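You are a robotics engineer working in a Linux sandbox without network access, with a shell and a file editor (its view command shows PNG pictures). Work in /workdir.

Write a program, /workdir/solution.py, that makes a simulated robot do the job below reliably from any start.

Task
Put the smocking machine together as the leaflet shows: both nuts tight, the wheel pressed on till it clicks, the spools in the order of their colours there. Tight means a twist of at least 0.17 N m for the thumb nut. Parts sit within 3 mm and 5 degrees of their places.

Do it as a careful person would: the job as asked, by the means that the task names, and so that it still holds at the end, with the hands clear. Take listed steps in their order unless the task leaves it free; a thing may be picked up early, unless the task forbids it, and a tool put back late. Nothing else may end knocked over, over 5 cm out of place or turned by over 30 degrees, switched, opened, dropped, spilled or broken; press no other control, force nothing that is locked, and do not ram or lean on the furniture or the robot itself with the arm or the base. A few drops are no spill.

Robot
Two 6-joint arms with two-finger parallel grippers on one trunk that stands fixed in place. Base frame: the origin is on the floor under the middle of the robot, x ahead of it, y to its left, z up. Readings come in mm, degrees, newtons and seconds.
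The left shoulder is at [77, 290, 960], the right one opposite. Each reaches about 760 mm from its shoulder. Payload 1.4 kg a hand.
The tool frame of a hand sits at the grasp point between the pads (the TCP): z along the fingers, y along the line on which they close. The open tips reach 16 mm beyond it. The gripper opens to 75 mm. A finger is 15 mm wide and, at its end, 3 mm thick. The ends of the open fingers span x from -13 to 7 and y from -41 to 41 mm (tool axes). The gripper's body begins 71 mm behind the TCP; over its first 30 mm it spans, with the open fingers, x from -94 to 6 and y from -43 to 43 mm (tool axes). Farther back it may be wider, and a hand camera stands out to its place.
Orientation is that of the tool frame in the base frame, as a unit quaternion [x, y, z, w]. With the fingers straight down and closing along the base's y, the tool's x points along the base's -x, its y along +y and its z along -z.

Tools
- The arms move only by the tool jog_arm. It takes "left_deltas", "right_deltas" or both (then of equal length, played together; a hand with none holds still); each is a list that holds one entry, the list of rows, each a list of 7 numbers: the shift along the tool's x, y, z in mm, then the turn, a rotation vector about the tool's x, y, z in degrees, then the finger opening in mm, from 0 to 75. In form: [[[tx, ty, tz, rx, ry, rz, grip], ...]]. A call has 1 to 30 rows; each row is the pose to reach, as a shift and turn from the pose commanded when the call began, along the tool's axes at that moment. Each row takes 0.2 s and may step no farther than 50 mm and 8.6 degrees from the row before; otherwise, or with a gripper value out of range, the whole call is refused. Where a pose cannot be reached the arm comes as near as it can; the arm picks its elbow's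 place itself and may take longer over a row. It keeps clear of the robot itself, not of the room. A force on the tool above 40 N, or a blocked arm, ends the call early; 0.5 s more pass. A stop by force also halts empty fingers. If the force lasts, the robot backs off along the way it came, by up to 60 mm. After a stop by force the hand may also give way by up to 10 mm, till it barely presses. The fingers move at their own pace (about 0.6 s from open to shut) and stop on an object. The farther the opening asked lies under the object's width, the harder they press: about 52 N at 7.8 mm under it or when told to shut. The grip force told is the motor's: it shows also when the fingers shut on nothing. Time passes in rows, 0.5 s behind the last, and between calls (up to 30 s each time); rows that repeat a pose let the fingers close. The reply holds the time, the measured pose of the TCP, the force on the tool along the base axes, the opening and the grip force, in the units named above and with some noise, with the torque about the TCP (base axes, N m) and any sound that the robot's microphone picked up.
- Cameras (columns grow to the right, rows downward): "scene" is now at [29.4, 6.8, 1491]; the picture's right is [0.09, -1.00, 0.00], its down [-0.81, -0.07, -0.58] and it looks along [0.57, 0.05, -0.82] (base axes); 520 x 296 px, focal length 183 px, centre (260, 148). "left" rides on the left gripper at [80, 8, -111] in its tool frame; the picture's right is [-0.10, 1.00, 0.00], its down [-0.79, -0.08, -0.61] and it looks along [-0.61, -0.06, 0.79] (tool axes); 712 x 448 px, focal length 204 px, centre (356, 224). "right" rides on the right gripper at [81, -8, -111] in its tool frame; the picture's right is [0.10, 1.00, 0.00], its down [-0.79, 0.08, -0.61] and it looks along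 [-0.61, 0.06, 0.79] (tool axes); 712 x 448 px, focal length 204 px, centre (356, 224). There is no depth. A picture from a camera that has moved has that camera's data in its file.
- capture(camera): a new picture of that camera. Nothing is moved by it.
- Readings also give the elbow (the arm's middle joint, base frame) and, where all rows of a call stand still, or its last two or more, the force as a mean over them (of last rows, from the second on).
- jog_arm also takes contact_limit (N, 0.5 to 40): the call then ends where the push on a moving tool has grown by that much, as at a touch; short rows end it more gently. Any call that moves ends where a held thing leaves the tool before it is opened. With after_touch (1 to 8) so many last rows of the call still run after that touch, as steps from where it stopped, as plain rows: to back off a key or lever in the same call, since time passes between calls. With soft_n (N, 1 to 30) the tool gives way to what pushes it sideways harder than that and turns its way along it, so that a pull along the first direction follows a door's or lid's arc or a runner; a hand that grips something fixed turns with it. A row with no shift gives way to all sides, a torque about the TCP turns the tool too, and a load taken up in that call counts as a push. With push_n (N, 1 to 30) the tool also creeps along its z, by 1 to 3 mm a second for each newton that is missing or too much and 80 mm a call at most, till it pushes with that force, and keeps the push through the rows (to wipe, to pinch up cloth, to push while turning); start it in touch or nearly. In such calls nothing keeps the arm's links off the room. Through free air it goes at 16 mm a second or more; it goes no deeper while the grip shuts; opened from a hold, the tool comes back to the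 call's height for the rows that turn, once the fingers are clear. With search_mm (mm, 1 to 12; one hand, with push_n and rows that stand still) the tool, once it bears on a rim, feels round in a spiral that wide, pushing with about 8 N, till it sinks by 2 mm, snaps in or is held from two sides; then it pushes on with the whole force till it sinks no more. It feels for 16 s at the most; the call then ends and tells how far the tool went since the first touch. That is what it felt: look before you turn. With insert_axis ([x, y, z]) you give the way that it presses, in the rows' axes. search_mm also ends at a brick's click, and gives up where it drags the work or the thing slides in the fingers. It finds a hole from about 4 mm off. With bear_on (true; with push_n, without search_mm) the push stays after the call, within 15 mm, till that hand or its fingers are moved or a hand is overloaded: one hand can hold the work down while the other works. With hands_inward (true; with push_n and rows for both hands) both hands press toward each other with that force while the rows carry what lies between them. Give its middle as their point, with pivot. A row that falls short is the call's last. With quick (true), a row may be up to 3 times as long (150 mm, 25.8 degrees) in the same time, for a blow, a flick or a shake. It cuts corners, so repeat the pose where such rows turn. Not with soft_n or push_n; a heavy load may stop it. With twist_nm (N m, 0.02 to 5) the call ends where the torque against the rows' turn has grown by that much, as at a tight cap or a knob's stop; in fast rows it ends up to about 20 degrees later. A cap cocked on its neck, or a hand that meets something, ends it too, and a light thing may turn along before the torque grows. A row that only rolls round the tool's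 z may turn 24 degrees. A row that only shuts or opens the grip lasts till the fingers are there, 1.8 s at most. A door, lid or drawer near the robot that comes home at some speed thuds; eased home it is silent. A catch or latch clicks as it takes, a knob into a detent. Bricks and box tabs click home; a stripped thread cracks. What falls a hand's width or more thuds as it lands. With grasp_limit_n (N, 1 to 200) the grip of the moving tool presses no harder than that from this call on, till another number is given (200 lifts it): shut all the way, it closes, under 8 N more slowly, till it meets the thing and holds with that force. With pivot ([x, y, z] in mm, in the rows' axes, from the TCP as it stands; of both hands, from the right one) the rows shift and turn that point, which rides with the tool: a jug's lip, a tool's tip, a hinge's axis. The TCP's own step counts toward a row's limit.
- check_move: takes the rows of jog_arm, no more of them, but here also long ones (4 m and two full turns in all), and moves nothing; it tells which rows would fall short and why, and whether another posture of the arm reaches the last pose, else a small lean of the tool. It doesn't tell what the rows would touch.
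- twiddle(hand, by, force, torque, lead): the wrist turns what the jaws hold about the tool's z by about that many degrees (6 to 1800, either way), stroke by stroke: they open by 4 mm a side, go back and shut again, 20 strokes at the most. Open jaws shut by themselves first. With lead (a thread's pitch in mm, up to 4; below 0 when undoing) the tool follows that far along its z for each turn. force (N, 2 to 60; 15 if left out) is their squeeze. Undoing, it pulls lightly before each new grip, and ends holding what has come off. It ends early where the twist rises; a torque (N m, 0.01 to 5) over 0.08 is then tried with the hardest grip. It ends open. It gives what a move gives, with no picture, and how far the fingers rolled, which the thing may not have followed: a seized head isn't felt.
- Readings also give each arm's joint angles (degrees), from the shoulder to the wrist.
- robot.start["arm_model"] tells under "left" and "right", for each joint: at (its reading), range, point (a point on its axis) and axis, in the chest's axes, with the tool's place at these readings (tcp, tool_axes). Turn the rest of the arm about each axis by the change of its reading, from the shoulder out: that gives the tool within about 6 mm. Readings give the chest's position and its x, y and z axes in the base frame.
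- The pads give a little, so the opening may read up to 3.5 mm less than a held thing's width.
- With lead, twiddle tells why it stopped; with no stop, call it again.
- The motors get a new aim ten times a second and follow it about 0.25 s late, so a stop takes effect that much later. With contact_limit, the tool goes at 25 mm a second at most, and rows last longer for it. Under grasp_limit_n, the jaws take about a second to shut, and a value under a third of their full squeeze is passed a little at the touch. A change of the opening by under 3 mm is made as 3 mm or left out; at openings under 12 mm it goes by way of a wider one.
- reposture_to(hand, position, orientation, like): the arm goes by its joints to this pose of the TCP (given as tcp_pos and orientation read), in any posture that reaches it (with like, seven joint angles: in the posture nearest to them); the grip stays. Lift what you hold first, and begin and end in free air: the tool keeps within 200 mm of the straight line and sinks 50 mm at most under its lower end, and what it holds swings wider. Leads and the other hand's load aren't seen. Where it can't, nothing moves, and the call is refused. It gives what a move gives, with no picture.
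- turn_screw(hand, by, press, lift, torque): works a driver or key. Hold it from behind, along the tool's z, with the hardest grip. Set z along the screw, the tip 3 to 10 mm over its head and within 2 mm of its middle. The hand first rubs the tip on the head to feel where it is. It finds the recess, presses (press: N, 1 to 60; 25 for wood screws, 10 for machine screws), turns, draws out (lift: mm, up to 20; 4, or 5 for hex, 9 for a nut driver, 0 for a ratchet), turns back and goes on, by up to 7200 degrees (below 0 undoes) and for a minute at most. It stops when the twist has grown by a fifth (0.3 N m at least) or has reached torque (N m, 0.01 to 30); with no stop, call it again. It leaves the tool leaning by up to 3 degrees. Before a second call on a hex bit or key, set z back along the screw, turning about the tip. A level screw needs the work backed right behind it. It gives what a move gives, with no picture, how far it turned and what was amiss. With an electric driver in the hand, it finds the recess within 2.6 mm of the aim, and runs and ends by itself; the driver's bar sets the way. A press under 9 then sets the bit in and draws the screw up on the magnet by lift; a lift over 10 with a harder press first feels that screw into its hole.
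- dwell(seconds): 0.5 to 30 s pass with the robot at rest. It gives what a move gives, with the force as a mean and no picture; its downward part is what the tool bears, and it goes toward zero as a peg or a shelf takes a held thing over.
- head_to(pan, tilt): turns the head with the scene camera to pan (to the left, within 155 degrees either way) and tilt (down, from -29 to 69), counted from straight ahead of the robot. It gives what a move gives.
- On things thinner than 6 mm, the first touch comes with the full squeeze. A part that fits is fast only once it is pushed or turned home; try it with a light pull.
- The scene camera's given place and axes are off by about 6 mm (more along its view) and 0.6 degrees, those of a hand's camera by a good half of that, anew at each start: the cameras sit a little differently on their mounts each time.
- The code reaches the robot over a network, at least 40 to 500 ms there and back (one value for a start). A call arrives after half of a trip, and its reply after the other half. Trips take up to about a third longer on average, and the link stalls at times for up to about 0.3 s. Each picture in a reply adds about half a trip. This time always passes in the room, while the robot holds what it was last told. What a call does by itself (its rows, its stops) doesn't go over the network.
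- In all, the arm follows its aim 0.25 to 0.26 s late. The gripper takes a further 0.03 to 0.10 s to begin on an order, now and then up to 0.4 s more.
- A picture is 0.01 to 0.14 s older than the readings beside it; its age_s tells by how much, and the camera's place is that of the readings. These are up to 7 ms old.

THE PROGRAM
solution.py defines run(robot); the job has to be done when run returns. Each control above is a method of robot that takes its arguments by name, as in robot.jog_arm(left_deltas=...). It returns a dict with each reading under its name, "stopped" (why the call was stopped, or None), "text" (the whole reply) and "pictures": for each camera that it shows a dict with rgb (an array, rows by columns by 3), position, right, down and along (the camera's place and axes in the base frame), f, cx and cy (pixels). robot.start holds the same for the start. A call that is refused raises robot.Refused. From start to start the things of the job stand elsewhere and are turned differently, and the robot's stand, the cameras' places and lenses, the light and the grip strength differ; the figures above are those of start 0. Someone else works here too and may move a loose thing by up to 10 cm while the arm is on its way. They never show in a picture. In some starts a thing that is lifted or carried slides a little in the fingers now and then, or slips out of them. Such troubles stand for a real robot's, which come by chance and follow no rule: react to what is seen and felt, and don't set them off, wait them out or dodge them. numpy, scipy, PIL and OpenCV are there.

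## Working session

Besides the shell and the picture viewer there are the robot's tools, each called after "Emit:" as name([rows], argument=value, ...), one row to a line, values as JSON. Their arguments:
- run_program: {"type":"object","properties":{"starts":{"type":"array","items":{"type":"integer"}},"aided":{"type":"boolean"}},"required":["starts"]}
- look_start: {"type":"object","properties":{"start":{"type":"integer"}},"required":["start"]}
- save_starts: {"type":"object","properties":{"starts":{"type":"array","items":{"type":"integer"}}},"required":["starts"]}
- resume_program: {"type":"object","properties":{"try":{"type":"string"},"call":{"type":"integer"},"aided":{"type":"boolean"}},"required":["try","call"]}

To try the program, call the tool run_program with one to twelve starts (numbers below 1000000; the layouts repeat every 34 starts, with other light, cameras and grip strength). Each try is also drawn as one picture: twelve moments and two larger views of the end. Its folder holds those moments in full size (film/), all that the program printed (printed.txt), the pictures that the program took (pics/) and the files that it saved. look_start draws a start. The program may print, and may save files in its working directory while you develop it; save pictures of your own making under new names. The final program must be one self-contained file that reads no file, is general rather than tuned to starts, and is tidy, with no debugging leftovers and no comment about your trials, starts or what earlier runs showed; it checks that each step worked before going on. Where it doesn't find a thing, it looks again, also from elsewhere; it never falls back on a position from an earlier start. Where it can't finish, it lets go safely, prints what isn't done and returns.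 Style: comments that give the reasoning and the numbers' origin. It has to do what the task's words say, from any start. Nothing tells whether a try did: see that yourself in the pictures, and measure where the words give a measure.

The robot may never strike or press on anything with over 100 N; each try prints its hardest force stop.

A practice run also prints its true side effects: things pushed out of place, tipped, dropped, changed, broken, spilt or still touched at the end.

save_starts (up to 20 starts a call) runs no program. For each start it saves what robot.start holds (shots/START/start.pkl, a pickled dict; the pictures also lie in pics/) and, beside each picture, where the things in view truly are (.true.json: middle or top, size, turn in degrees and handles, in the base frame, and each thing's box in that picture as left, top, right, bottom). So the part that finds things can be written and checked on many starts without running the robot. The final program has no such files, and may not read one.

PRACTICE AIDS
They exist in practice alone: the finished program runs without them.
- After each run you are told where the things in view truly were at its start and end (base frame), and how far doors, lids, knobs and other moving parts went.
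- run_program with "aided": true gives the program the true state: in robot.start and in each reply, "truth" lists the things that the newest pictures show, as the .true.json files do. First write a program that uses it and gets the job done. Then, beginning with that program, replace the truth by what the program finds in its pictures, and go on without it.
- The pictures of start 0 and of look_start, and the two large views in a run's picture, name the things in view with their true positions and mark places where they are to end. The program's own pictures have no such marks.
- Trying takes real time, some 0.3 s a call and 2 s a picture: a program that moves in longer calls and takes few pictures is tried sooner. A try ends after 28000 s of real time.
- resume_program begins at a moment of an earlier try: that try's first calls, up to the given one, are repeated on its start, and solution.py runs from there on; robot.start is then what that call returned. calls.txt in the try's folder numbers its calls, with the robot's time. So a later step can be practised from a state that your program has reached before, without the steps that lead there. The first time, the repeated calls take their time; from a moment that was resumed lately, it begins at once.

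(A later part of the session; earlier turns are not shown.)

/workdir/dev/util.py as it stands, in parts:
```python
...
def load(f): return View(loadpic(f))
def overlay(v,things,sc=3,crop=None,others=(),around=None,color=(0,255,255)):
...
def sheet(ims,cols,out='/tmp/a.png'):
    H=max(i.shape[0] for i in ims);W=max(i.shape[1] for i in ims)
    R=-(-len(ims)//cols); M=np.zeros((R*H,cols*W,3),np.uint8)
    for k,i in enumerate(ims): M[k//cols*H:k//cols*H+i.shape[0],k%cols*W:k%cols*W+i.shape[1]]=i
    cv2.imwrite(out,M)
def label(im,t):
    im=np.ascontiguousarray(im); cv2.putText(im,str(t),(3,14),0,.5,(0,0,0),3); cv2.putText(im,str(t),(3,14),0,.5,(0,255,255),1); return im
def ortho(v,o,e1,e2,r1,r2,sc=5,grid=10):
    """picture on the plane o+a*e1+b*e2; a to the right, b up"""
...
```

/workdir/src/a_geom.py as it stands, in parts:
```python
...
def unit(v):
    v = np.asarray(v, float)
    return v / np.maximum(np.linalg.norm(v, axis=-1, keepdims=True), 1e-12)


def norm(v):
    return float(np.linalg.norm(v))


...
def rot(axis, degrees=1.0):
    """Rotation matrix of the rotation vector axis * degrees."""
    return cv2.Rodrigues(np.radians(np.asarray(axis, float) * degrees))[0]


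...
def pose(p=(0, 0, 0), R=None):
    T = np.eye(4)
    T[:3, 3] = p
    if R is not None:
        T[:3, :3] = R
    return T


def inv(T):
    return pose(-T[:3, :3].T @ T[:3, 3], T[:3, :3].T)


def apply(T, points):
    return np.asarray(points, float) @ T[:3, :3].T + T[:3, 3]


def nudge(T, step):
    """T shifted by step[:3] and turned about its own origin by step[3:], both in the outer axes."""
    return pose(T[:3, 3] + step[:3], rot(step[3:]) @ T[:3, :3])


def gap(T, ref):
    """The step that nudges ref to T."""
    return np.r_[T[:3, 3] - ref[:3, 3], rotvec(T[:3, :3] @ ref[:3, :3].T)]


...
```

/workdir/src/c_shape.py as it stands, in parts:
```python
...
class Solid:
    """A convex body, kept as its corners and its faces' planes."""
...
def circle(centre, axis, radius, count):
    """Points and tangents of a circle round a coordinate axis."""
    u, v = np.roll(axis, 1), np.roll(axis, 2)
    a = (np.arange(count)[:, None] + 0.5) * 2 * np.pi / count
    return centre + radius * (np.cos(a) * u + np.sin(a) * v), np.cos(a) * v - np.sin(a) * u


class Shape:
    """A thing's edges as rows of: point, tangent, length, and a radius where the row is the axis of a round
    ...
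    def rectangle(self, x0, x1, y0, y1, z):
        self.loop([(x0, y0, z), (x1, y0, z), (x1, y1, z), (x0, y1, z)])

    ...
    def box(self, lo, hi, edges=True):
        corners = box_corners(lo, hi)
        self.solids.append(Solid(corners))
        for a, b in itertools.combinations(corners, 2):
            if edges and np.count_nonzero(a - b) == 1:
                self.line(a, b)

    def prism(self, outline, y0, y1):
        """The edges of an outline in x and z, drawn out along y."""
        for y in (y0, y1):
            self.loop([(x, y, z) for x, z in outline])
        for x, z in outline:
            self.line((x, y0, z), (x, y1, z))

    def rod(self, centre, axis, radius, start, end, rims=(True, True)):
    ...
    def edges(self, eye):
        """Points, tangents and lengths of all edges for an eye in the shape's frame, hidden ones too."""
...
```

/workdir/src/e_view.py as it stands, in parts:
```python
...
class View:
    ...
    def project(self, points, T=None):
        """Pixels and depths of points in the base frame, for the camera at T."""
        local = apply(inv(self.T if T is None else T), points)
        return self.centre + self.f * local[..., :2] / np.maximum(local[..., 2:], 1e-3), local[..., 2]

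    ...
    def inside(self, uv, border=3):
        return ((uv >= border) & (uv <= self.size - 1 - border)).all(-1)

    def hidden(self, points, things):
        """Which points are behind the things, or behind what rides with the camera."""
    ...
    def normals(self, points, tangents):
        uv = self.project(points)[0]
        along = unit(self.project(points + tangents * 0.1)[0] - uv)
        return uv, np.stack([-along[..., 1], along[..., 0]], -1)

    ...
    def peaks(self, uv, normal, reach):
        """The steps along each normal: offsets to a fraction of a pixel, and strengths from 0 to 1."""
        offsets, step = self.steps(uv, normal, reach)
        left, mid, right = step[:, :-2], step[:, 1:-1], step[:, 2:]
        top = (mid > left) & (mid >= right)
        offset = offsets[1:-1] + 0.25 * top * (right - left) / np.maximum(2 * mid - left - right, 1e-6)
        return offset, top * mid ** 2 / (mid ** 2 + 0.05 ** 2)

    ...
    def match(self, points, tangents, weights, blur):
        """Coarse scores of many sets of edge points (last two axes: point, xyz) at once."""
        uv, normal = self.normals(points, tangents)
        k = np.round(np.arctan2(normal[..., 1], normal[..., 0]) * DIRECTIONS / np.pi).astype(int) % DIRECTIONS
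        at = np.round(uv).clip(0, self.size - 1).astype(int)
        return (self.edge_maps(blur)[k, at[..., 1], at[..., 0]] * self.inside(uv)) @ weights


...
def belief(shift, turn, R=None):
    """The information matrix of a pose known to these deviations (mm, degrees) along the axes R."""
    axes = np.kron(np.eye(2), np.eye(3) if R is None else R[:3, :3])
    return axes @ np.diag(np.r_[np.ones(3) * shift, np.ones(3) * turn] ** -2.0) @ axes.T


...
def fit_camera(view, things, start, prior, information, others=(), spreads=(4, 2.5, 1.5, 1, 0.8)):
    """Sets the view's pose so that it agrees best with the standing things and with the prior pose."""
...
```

View /tmp/a.png

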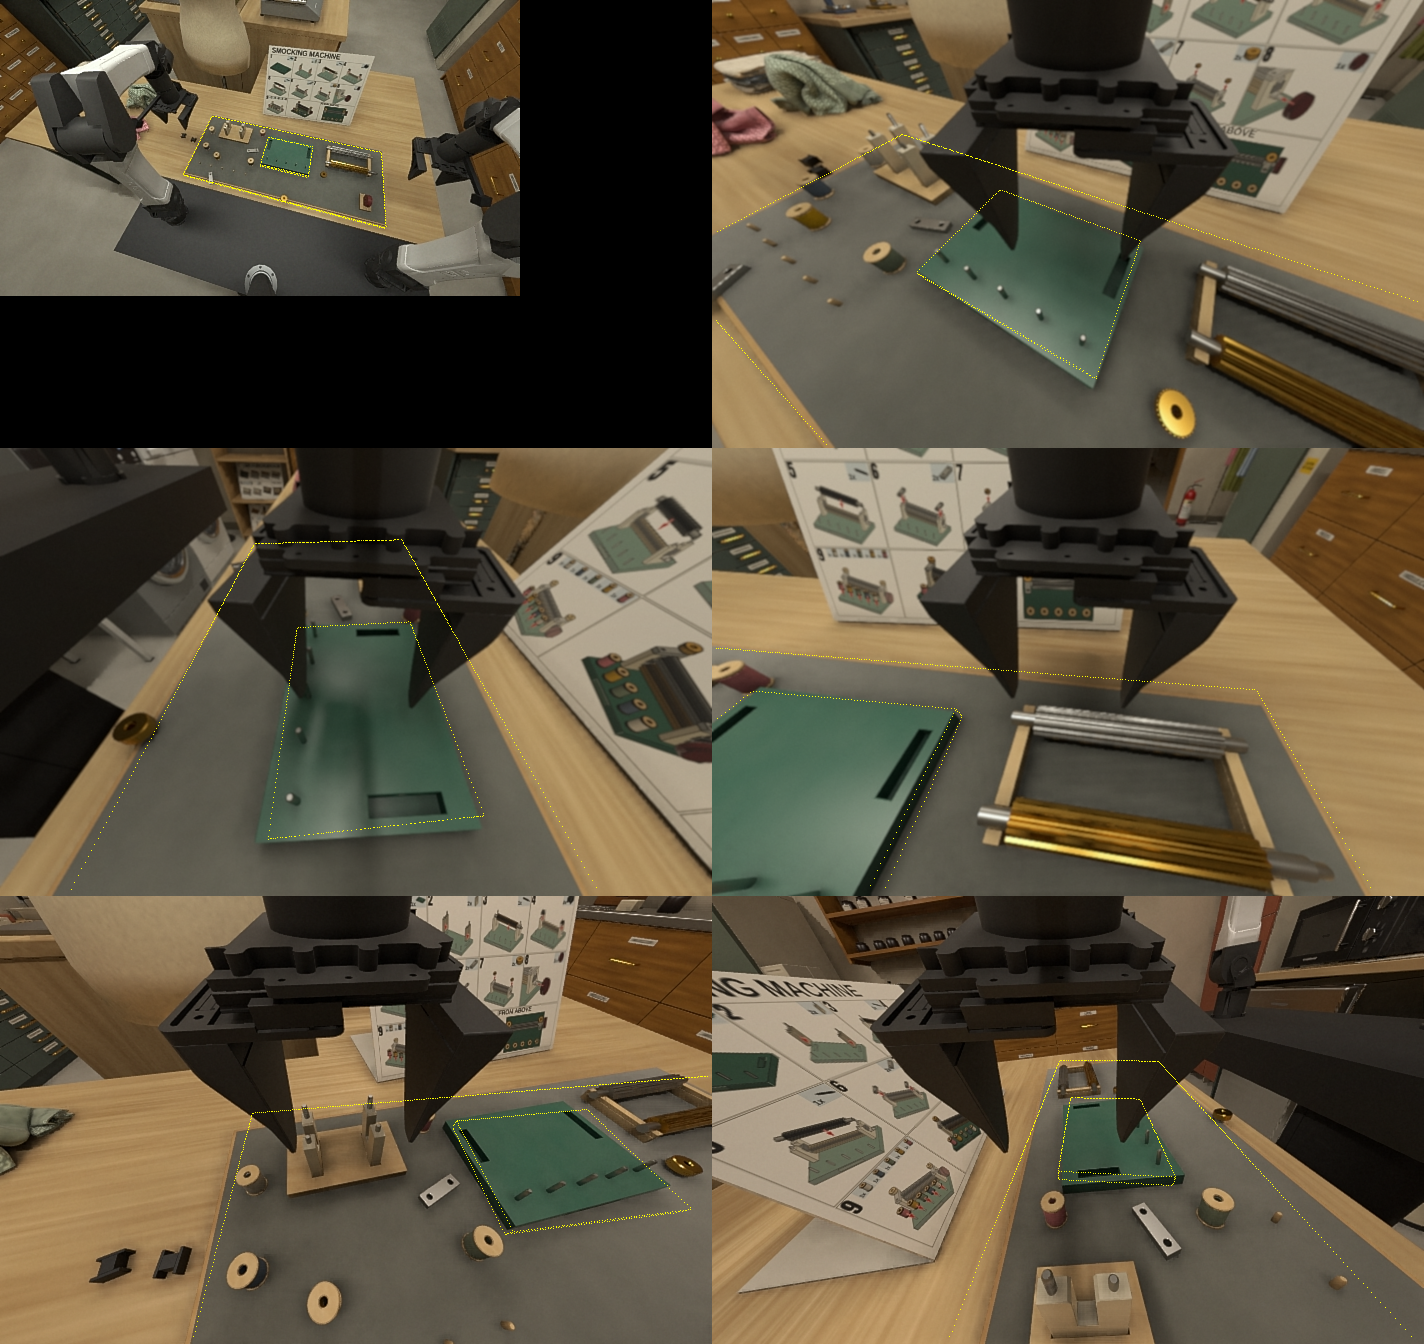

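```bash
cd /workdir; cat >> dev/util.py <<'E'
def rough_rider(v,h,w=75):
    s=1 if h=='left' else -1
    CAM=pose((80.5,8*s,-110),Rotation.from_matrix(np.array([[-.0975*s,.995,0],[-.787,-.077*s,-.612],[-.609,-.06*s,.791]]).T).as_matrix())
    g=Shape()
    for k in (1,-1):
        g.solids.append(Solid([(x,k*(w/2+y),z) for x,y,z in [(9,-1,18),(-14,-1,18),(9,5,18),(-14,5,18),(10,-1,-75),(-90,-1,-75),(10,28,-60),(-90,28,-75),(10,28,-80)]]))
    g.box((-94,-48,-200),(0,48,-68),False)
    v.riders=[(g,inv(CAM))]
    return CAM
def coarse_cam(v,things,turn=7,step=1.0,blur=3,others=(),top=4,shift=8):
    p,t,w=v.edges(things,others)
    k=max(1,len(p)//400); p,t,w=p[::k],t[::k],w[::k]
    g=np.arange(-turn,turn+.01,step); W=np.array(list(itertools.product(g,g,g)))
    W=W[np.linalg.norm(W,axis=1)<=turn]
    Rs=Rotation.from_rotvec(W,degrees=True).as_matrix()
    c=v.T[:3,3]
    sc=np.concatenate([v.match((p-c)@R+c,t@R,w,blur) for R in np.array_split(Rs,max(1,len(Rs)//200))])
    out=[];T0=v.T.copy()
    for i in np.argsort(-sc):
        if all(norm(W[i]-W[j])>2.5*step for j in out): out.append(i)
        if len(out)==top: break
    fits=[fit_camera(v,things,nudge(T0,np.r_[0,0,0,W[i]]),T0,belief(shift,5),others,spreads=(6,4,2.5,1.5,1,.8)) for i in out]
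    f=max(fits,key=lambda f:f.found); v.T=f.T
    return f
E
cat > dev/t2.py <<'E'
from util import *
import time
s=Shape(2)
s.box((-70,-100,749),(70,100,763))
s.rectangle(-187,127,-397,397,749)
B=pose((410,0,0))
V={}
for f in sorted(glob.glob('runs/006_start5/pics/*t.png')):
    v=load(f); h='left' if 'left' in f else 'right'; rough_rider(v,h); t=time.time()
    ft=coarse_cam(v,[(s,B)]); print(f[-13:],'%.2f %d'%(ft.share,ft.visible),gap(v.T,v.told),np.sqrt(np.diag(np.linalg.inv(ft.information))),'%.1fs'%(time.time()-t))
    V[os.path.basename(f)[:-4]]=v
pickle.dump(V,open('/tmp/V5.pkl','wb'))
ims=[label(ortho(V[k],(410,0,763),-Y,X,(-110,110),(-80,80),4),k) for k in ('011_right','015_right','019_right','092_left')]
sheet(ims,2)
E
python3 dev/t2.py
```

```text
/000_left.png 0.78 1507 [-4.51  4.63 -9.85 -1.24 -3.99 -5.96] [0.45 0.26 0.28 0.03 0.08 0.02] 0.8s
000_right.png 0.74 1561 [-3.86 -0.11 -1.04  0.17 -1.26  2.37] [0.33 0.49 0.21 0.04 0.06 0.02] 0.7s
/003_left.png 0.79 1443 [ -7.98   9.87 -10.63   0.8   -4.4   -5.65] [0.52 0.22 0.41 0.04 0.09 0.02] 0.6s
007_right.png 0.72 1449 [-4.28 -8.16  1.08  0.15 -2.39  2.03] [0.58 0.28 0.46 0.05 0.1  0.02] 0.6s
011_right.png 0.68 1525 [ 2.73 -1.27  0.27  0.33 -0.98  2.53] [0.18 0.15 0.16 0.03 0.04 0.02] 0.7s
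015_right.png 0.56 1266 [-1.51 -4.51 -4.71  0.04 -2.98  2.33] [0.28 0.17 0.15 0.03 0.08 0.05] 0.5s
019_right.png 0.65 1187 [ 6.17  2.26 -1.61  0.51 -0.45  2.08] [0.2  0.17 0.07 0.06 0.04 0.04] 0.6s
023_right.png 0.67 1573 [ 0.64 -5.56 -1.08  0.1  -1.64  2.28] [0.2  0.15 0.08 0.02 0.05 0.03] 0.7s
027_right.png 0.73 1316 [ 4.9  -5.34 -0.5   0.15 -1.32  2.14] [0.41 0.16 0.08 0.03 0.09 0.03] 0.6s
030_right.png 0.67 1093 [-4.41 -4.79 10.76  0.42 -1.24  2.07] [0.63 0.62 0.38 0.13 0.1  0.09] 0.6s
034_right.png 0.78 1186 [ 9.99  1.01  2.21  0.52 -0.69  2.5 ] [0.91 0.11 0.27 0.04 0.16 0.03] 0.6s
038_right.png 0.75 1268 [ 6.67 -0.28  5.54  0.2  -2.64  2.06] [0.78 0.08 0.22 0.04 0.12 0.06] 0.6s
042_right.png 0.73 1012 [ 2.52 -2.02 -2.66  0.33 -2.42  2.25] [0.81 0.31 0.48 0.09 0.1  0.08] 0.6s
045_right.png 0.68 1102 [-4.94 -0.95 -0.46 -0.54 -2.37  1.35] [0.2  0.15 0.27 0.05 0.05 0.04] 0.6s
049_right.png 0.72 1498 [ 2.88 -3.24 -6.38 -0.01 -2.64  2.5 ] [0.17 0.15 0.34 0.04 0.06 0.02] 0.7s
053_right.png 0.78 927 [-1.46  5.79 -1.04 -0.01 -3.    1.99] [0.33 0.24 1.03 0.09 0.14 0.03] 0.6s
057_right.png 0.72 880 [-1.59 -1.74 -5.11  0.76 -4.24  2.51] [0.19 0.27 0.85 0.06 0.12 0.04] 0.6s
060_right.png 0.65 943 [-9.41 -4.26  3.82 -0.04 -1.37  2.08] [0.26 0.59 1.14 0.07 0.18 0.05] 0.6s
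064_right.png 0.74 941 [ 1.72 -2.99 -0.03  0.15 -2.21  2.18] [0.16 0.43 0.77 0.07 0.1  0.05] 0.6s
068_right.png 0.74 1144 [ 0.13 -3.61  1.71 -0.16 -2.44  2.35] [0.3  0.28 0.38 0.04 0.08 0.03] 0.8s
071_right.png 0.77 1237 [ 0.48 -2.43  2.88 -0.44 -1.73  2.57] [0.2  0.24 0.41 0.04 0.07 0.04] 0.7s
/077_left.png 0.78 1435 [ -4.09   5.73 -11.73  -0.76  -4.39  -5.93] [0.31 0.19 0.14 0.03 0.06 0.03] 0.7s
/081_left.png 0.77 1082 [-3.63  1.14 -0.49  0.17 -4.14 -6.05] [0.65 0.34 0.16 0.05 0.14 0.03] 0.6s
/085_left.png 0.86 643 [-6.79 11.76 -9.22  2.2  -5.99 -5.57] [1.37 1.38 1.44 0.3  0.17 0.21] 0.5s
/089_left.png 0.82 950 [-1.06 -6.46 -3.06 -1.98 -4.15 -5.98] [0.84 0.42 0.42 0.05 0.15 0.04] 0.6s
/092_left.png 0.79 1091 [  6.69 -11.12  -1.42  -1.16  -5.1   -5.73] [0.5  0.24 0.29 0.05 0.09 0.04] 0.7s
/096_left.png 0.62 1142 [17.28 -8.91 -5.43  0.49 -3.15 -5.39] [0.64 0.14 0.39 0.04 0.11 0.05] 0.7s
/100_left.png 0.67 1053 [-14.05  -0.6   -9.13   1.69  -5.26  -4.63] [0.65 0.21 0.35 0.06 0.07 0.07] 0.6s
/103_left.png 0.65 501 [ 20.68   1.9  -15.71   0.72  -1.91  -6.52] [1.61 0.29 0.7  0.1  0.28 0.16] 0.5s
/107_left.png 0.74 831 [-0.43 -1.48 -8.33  4.09 -4.42 -4.62] [1.13 0.22 0.44 0.06 0.12 0.1 ] 0.5s
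/110_left.png 0.77 1467 [ -3.23   5.51 -11.43  -0.55  -4.21  -6.  ] [0.16 0.19 0.24 0.03 0.06 0.01] 0.6s
```

View /tmp/a.png

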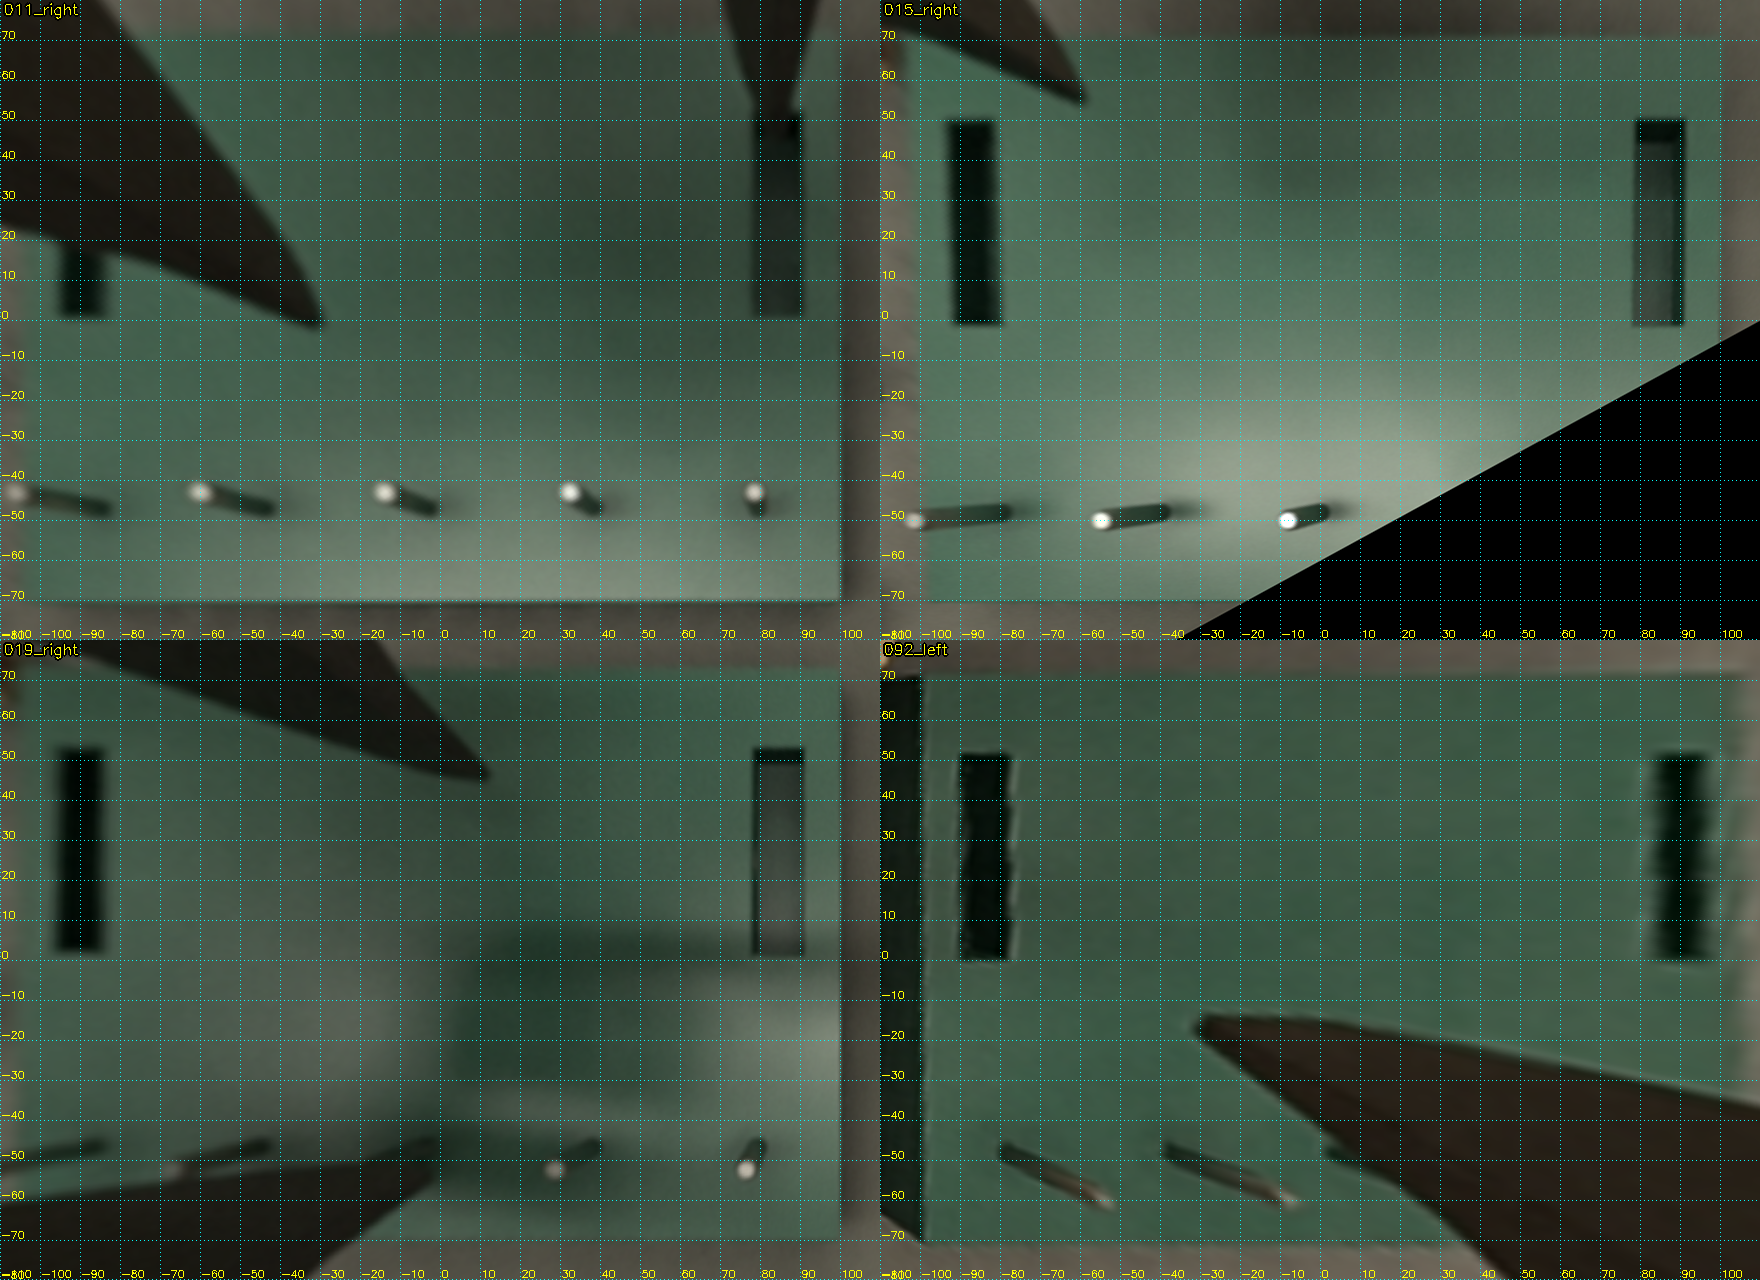

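```bash
cd /workdir; cat > dev/t3.py <<'E'
from util import *
V=pickle.load(open('/tmp/V5.pkl','rb'))
ims=[label(ortho(V['077_left'],(410,0,757),-Y,X,(-330,-170),(-10,110),3.5),'rack757'),
label(ortho(V['096_left'],(410,291,0),-X,Z,(-130,30),(730,850),3.5),'cheek side'),
label(ortho(V['023_right'],(410,0,767),-Y,X,(140,380),(-30,90),2.4),'cradle767'),
label(ortho(V['027_right'],(410,0,767),-Y,X,(140,380),(-30,90),2.4),'cradle767'),
label(ortho(V['049_right'],(410,0,756),-Y,X,(250,410),(-185,-65),3.5),'stand756'),
label(ortho(V['110_left'],(410,0,749),-Y,X,(-320,-80),(-200,-80),2.4),'pegs'),
label(ortho(V['011_right'],(410,0,767),-Y,X,(140,220),(-30,90),3.5),'cradle767'),
label(ortho(V['034_right'],(410,0,767),-Y,X,(260,410),(-30,90),3.5),'cradle767'),
label(ortho(V['038_right'],(410,-338,0),X,Z,(-40,100),(730,790),4),'cradle end'),
]
sheet(ims,3)
E
python3 dev/t3.py
```

```text
(no output)
```

View /tmp/a.png

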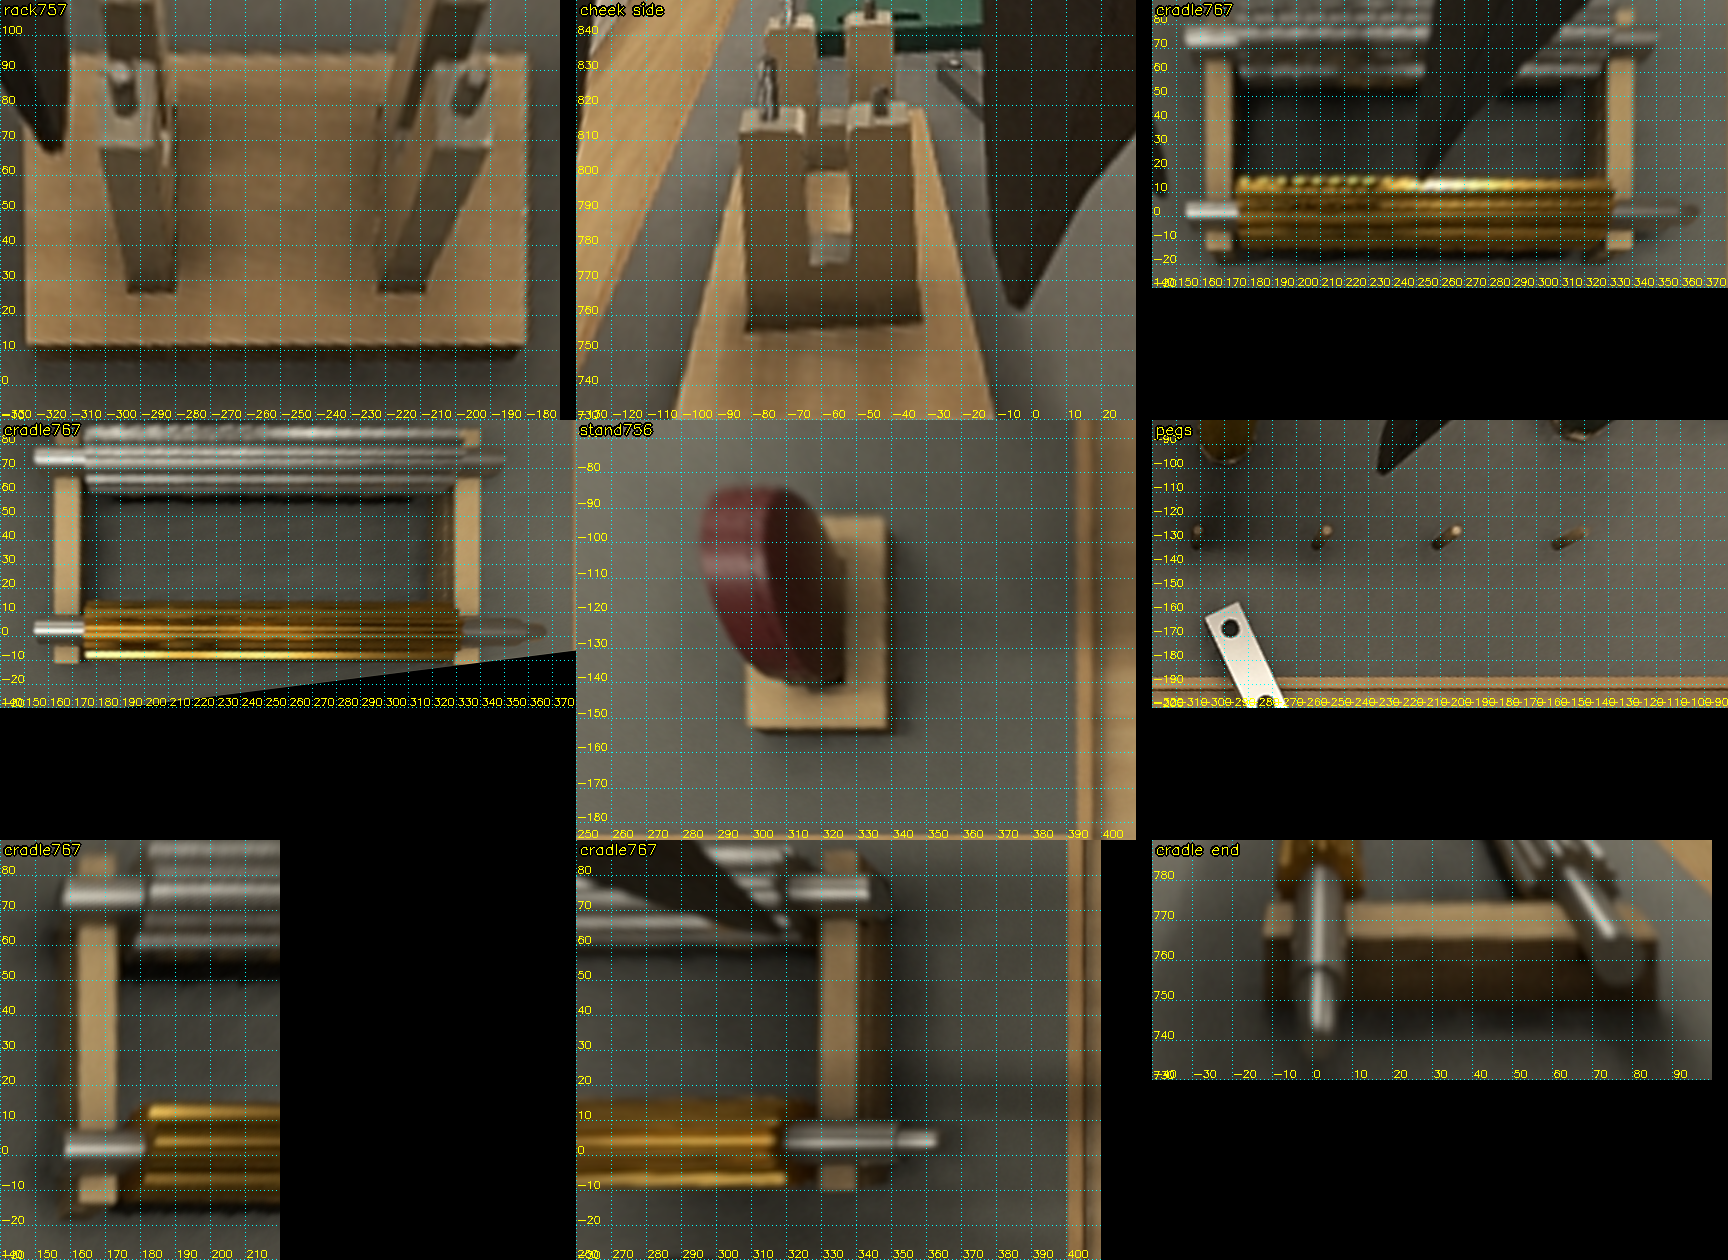

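```bash
cd /workdir; cat > dev/ba.py <<'E'
from util import *
import c_shape
class Rec(Shape):
    counts=None; i=0; fast=False
    def _n(s,n):
        if Rec.i<len(Rec.counts): n=Rec.counts[Rec.i]
        else: Rec.counts.append(n)
        Rec.i+=1; return n
    def line(self,a,b,radius=0.):
        a,b=np.asarray(a,float),np.asarray(b,float)
        count=self._n(max(2,int(round(norm(b-a)/self.pitch))))
        t=(np.arange(count)[:,None]+.5)/count
        self.rows=np.vstack([self.rows,np.hstack([a+t*(b-a),np.tile(np.r_[unit(b-a),norm(b-a)/count,radius],(count,1))])])
    def rim(self,centre,axis,radius):
        count=self._n(max(12,int(round(2*np.pi*radius/self.pitch))))
        self.rows=np.vstack([self.rows,np.hstack([*circle(np.asarray(centre),axis,radius,count),np.tile([2*np.pi*radius/count,0],(count,1))])])
def world_edges(v,things):
    out=[]
    for s,T in things:
        p,t,l=s.edges(apply(inv(T),v.T[:3,3])); out.append(np.c_[apply(T,p),t@T[:3,:3].T,l])
    return np.vstack(out)
def ba(views,build,P,free,spreads=(3,2,1.5,1,1,.8),sig=3.,camprior=(10,5),verbose=True):
    """views: list of View with attribute key; build(P)->dict key->things"""
    P0=dict(P)
    for sp in spreads:
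        Rec.counts=[];Rec.i=0; W0=build(P); Ws=[]
        for k in free:
            Q=dict(P);Q[k]+=.05;Rec.i=0;Ws.append(build(Q))
        n=len(free); H=np.eye(n)/sig**2; g=np.array([(P0[k]-P[k])/sig**2 for k in free]); keep=[]; tot=fd=0; res=[]
        for v in views:
            th=W0[v.key]; r=world_edges(v,th); uv,d=v.project(r[:,:3])
            px=np.linalg.norm(v.project(r[:,:3]+r[:,3:6]*r[:,6:])[0]-uv,axis=1)
            ok=(d>20)&v.inside(uv); idx=np.flatnonzero(ok); idx=idx[~v.hidden(r[idx,:3],th)]
            p,t,w=r[idx,:3],r[idx,3:6],px[idx].clip(0,4)
            uv,nr=v.normals(p,t); off,st=v.peaks(uv,nr,np.ceil(2.5*sp)); f=st*np.exp(-.5*(off/sp)**2); b=f.argmax(1); m=off[np.arange(len(b)),b]; f=f[np.arange(len(b)),b]
            sl=np.c_[v.f*nr,-(nr*(uv-v.centre)).sum(1)]/d[idx,None]@v.T[:3,:3].T
            Jc=-np.c_[sl,np.radians(np.cross(p-v.T[:3,3],sl))]
            Jp=np.array([((world_edges(v,W[v.key])[idx,:3]-p)*sl).sum(1)/.05 for W in Ws]).T.reshape(len(p),n)
            ww=f*w/8/(.5*sp)**2; tot+=w.sum(); fd+=f@w; res.append(m[f>.5])
            I=belief(*camprior); A=Jc.T@(Jc*ww[:,None])+I; a=Jc.T@(ww*m)+I@gap(v.told,v.T); Bm=Jc.T@(Jp*ww[:,None]); Ai=np.linalg.inv(A)
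            H+=Jp.T@(Jp*ww[:,None])-Bm.T@Ai@Bm; g+=Jp.T@(ww*m)-Bm.T@Ai@a; keep.append((Ai,a,Bm))
        dx=np.linalg.solve(H,g) if n else np.zeros(0)
        for k,d in zip(free,dx): P[k]+=d
        for v,(Ai,a,Bm) in zip(views,keep): v.T=nudge(v.T,Ai@(a-Bm@dx))
        if verbose: print(sp,'share %.3f rms %.3f'%(fd/tot,np.concatenate(res).std()))
    sd=np.sqrt(np.diag(np.linalg.inv(H))) if n else []
    if verbose: print('  '.join('%s=%.2f(%.2f)'%(k,P[k],s) for k,s in zip(free,sd)))
    return P
E
cat > dev/models.py <<'E'
from ba import *
from types import SimpleNamespace as NS
P=dict(zb=763.,bx=70.,by=100.,sy=84.,sw=6.5,sx=25.,sl=25.5,px=-48.,pp=40.,pr=2.25,pz=787.,mx0=-184.,mx1=124.,my=394.,zm=749.,
 rx0=10.,rx1=90.,ry0=180.,ry1=320.,rz=757.,cl=25.,cw=6.,ct=815.,cs=6.5,cb=775.,stx=16.,str=3.,stz=836.,dwx=-16.,dwr=3.,dwz=822.,
 ky=82.,kw=5.,kx0=-12.,kx1=82.,kz=767.,fl=72.,fr=12.5,jr=5.,jl=94.,er=3.5,el=113.,rlz=767.,
 wx0=-154.,wx1=-94.,wy0=-340.,wy1=-300.,wz=756.,wr=22.,ww=8.,wcz=773.,wcx=-124.,gr=2.,gz=759.,
 bl=11.,bw=9.5,bi=6.5,bc=6.,bh=14.,bct=13.,tl=25.,tw=7.5,th=9.,hx=16.,hr=3.5,sr=12.,sh=30.,sb=3.5,sf=2.,sc=10.5,nr=12.,nh=14.,nd=8.,nc=8.,nb=3.)
def fixed(p):
    s=Rec(2.5)
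    s.box((-p.bx,-p.by,749),(p.bx,p.by,p.zb))
    for k in (1,-1): s.rectangle(p.sx-p.sl,p.sx+p.sl,k*p.sy-p.sw,k*p.sy+p.sw,p.zb)
    s.rectangle(p.mx0,p.mx1,-p.my,p.my,p.zm)
    s.box((p.rx0,p.ry0,749),(p.rx1,p.ry1,p.rz))
    for k in (1,-1): s.box((p.kx0,-250+k*p.ky-p.kw,749),(p.kx1,-250+k*p.ky+p.kw,p.kz))
    s.box((p.wx0,p.wy0,749),(p.wx1,p.wy1,p.wz))
    s.pitch=1
    for k in range(-2,3):
        s.rod((p.px,k*p.pp,0),Z,p.pr,p.zb,p.pz,(False,True)); s.rod((-130,200+50*k,0),Z,p.gr,749,p.gz,(False,True))
    return s
def cheek(p):
    s=Rec(); ct,cb=p.ct-751,p.cb-751
    s.prism([(-p.cl,0),(p.cl,0),(p.cl,ct),(p.cs,ct),(p.cs,cb),(-p.cs,cb),(-p.cs,ct),(-p.cl,ct)],-p.cw,p.cw)
    s.box((-p.cl,-p.cw,0),(-p.cs,p.cw,ct),False); s.box((p.cs,-p.cw,0),(p.cl,p.cw,ct),False); s.box((-p.cl,-p.cw,0),(p.cl,p.cw,cb),False)
    s.rod((p.stx,0,0),Z,p.str,ct,p.stz-751); s.rod((p.dwx,0,0),Z,p.dwr,ct,p.dwz-751)
    return s
def roller(p,drive):
    s=Rec(1.5); s.rod((0,0,0),Y,p.fr,-p.fl,p.fl); s.rod((0,0,0),Y,p.jr,p.fl,p.jl,(False,True)); s.rod((0,0,0),Y,p.jr,-p.jl,-p.fl,(True,False))
    if drive: s.rod((0,0,0),Y,p.er,-p.el,-p.jl,(True,False))
    return s
def wheel(p):
    s=Rec(); s.rod((0,0,0),Y,p.wr,-p.ww,p.ww); return s
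def block(p):
    s=Rec(.7); s.box((-p.bl,p.bi,0),(p.bl,p.bw,p.bh)); s.box((-p.bl,-p.bw,0),(p.bl,-p.bi,p.bh)); s.box((-p.bc,-p.bi,0),(p.bc,p.bi,p.bct)); return s
def strap(p):
    s=Rec(.7); s.box((-p.tl,-p.tw,0),(p.tl,p.tw,p.th))
    for k in (1,-1): s.rim((k*p.hx,0,p.th),Z,p.hr); s.rim((k*p.hx,0,0),Z,p.hr)
    return s
def spool(p):
    s=Rec(.7); s.rod((0,0,0),Z,p.sr,0,p.sf); s.rod((0,0,0),Z,p.sr,p.sh-p.sf,p.sh); s.rod((0,0,0),Z,p.sc,p.sf,p.sh-p.sf,(False,False)); s.rim((0,0,p.sh),Z,p.sb); s.rim((0,0,0),Z,p.sb); return s
def nut(p):
    s=Rec(.7); s.rod((0,0,0),Z,p.nr,p.nh-p.nd,p.nh); s.rod((0,0,0),Z,p.nc,0,p.nh-p.nd,(True,False)); s.rim((0,0,p.nh),Z,p.nb); s.rim((0,0,0),Z,p.nb); return s
def truth(s):
    T={}
    for c in ('scene','left','right'):
        for t in json.load(open(f'/workdir/shots/{s%34}/pics/000_{c}.true.json'))['things']: T[(t['name'],tuple(t['centre']))]=t
    return list(T.values())
def basepose(s):
    c=[t for t in truth(s) if t['name']=='top roller'][0]['centre']; return pose((c[0]-70,c[1]+250,0))
def builder(starts,P):
    tr={s:truth(s) for s in starts}; Bs={s:basepose(s) for s in starts}; extra=[]
    for s in starts:
        for i,t in enumerate(tr[s]):
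            if t['name'].split()[-1] in ('block','strap','spool','nut') and t['tilt']==0:
                for a in 'xy'+('r' if t['name'].split()[-1] in ('block','strap') else ''):
                    P.setdefault(f'_{s}_{i}{a}',0.); extra.append(f'_{s}_{i}{a}')
    def build(P):
        p=NS(**P); sh=dict(fixed=fixed(p),cheek=cheek(p),dr=roller(p,1),tr=roller(p,0),wheel=wheel(p),block=block(p),strap=strap(p),spool=spool(p),nut=nut(p)); W={}
        for s in starts:
            B=Bs[s]; th=[(sh['fixed'],B),(sh['cheek'],B@pose((50,215,751))),(sh['cheek'],B@pose((50,285,751))),(sh['dr'],B@pose((0,-250,p.rlz))),(sh['tr'],B@pose((70,-250,p.rlz))),(sh['wheel'],B@pose((p.wcx,-320,p.wcz)))]
            for i,t in enumerate(tr[s]):
                n=t['name'].split()[-1]
                if n in ('block','strap','spool','nut') and t['tilt']==0:
                    k=f'_{s}_{i}'; th.append((sh[n],pose((t['centre'][0]+P[k+'x'],t['centre'][1]+P[k+'y'],t['foot_top_z'][0]),rot(Z,t['yaw']+90+P.get(k+'r',0)))))
            W[s]=th
        return W
    return build,extra
E
cat > dev/t4.py <<'E'
from models import *
V=pickle.load(open('/tmp/V5.pkl','rb'))
for v in V.values(): v.key=5
build,extra=builder([5],P)
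vs=list(V.values())
ba(vs,build,P,['zb','mx0','mx1','my','sy','sx','px','rx0','rx1','ry0','ry1','rz'],spreads=(5,4,3,3,2,2))
free=[k for k in P if k not in ('bx','by','zm') and not k.startswith('_')]
ba(vs,build,P,free,spreads=(3,2.5,2,1.5,1.5,1,1))
pickle.dump((V,P),open('/tmp/V5b.pkl','wb'))
Rec.counts=[];Rec.i=0;W=build(P)[5]
sheet([overlay(V[k],W,3,around=(c,100)) for k,c in (('092_left',(460,215,800)),('096_left',(460,300,790)),('103_left',(385,440,750)),('027_right',(410,-330,767)),('038_right',(380,-330,767)),('011_right',(360,-120,767)))],3)
E
time python3 dev/t4.py
```

```text
5 share 0.777 rms 1.830
4 share 0.804 rms 1.296
3 share 0.794 rms 1.034
3 share 0.801 rms 1.016
2 share 0.765 rms 0.796
2 share 0.770 rms 0.780
zb=764.21(0.06)  mx0=-184.89(0.05)  mx1=124.73(0.08)  my=395.05(0.05)  sy=85.08(0.07)  sx=25.26(0.13)  px=-46.98(0.06)  rx0=10.12(0.07)  rx1=90.29(0.13)  ry0=180.42(0.15)  ry1=320.15(0.12)  rz=759.75(0.11)
3 share 0.813 rms 0.955
2.5 share 0.812 rms 0.794
2 share 0.799 rms 0.681
1.5 share 0.774 rms 0.573
1.5 share 0.776 rms 0.564
1 share 0.725 rms 0.443
1 share 0.727 rms 0.439
zb=763.75(0.03)  sy=84.99(0.04)  sw=5.89(0.04)  sx=24.96(0.07)  sl=25.00(0.07)  px=-47.04(0.03)  pp=40.02(0.04)  pr=2.11(0.02)  pz=786.04(0.09)  mx0=-184.91(0.03)  mx1=123.84(0.05)  my=395.08(0.03)  rx0=9.96(0.04)  rx1=89.93(0.07)  ry0=179.86(0.07)  ry1=320.11(0.06)  rz=759.61(0.06)  cl=24.74(0.03)  cw=5.90(0.03)  ct=816.52(0.06)  cs=6.31(0.03)  cb=777.65(0.12)  stx=16.61(0.05)  str=2.71(0.03)  stz=835.53(0.12)  dwx=-16.26(0.05)  dwr=2.65(0.03)  dwz=823.75(0.13)  ky=83.00(0.03)  kw=5.42(0.02)  kx0=-13.50(0.05)  kx1=83.19(0.12)  kz=766.30(0.05)  fl=73.15(0.05)  fr=12.76(0.02)  jr=5.81(0.04)  jl=94.16(0.06)  er=3.66(0.05)  el=112.95(0.09)  rlz=765.90(0.04)  wx0=-155.04(0.06)  wx1=-95.17(0.06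)  wy0=-340.14(0.05)  wy1=-300.02(0.08)  wz=758.14(0.07)  wr=21.56(0.04)  ww=6.82(0.04)  wcz=772.73(0.08)  wcx=-123.62(0.06)  gr=2.17(0.04)  gz=760.38(0.13)  bl=10.49(0.05)  bw=9.30(0.04)  bi=7.01(0.04)  bc=5.82(0.05)  bh=13.06(0.08)  bct=12.94(0.10)  tl=24.94(0.06)  tw=7.43(0.03)  th=7.78(0.06)  hx=16.50(0.09)  hr=2.96(0.06)  sr=11.98(0.02)  sh=28.72(0.04)  sb=2.96(0.05)  sf=0.45(0.04)  sc=10.87(0.03)  nr=12.20(0.03)  nh=12.50(0.06)  nd=8.38(0.11)  nc=6.86(0.20)  nb=2.82(0.09)
real	1m16.518s
user	1m36.964s
sys	0m1.993s
```

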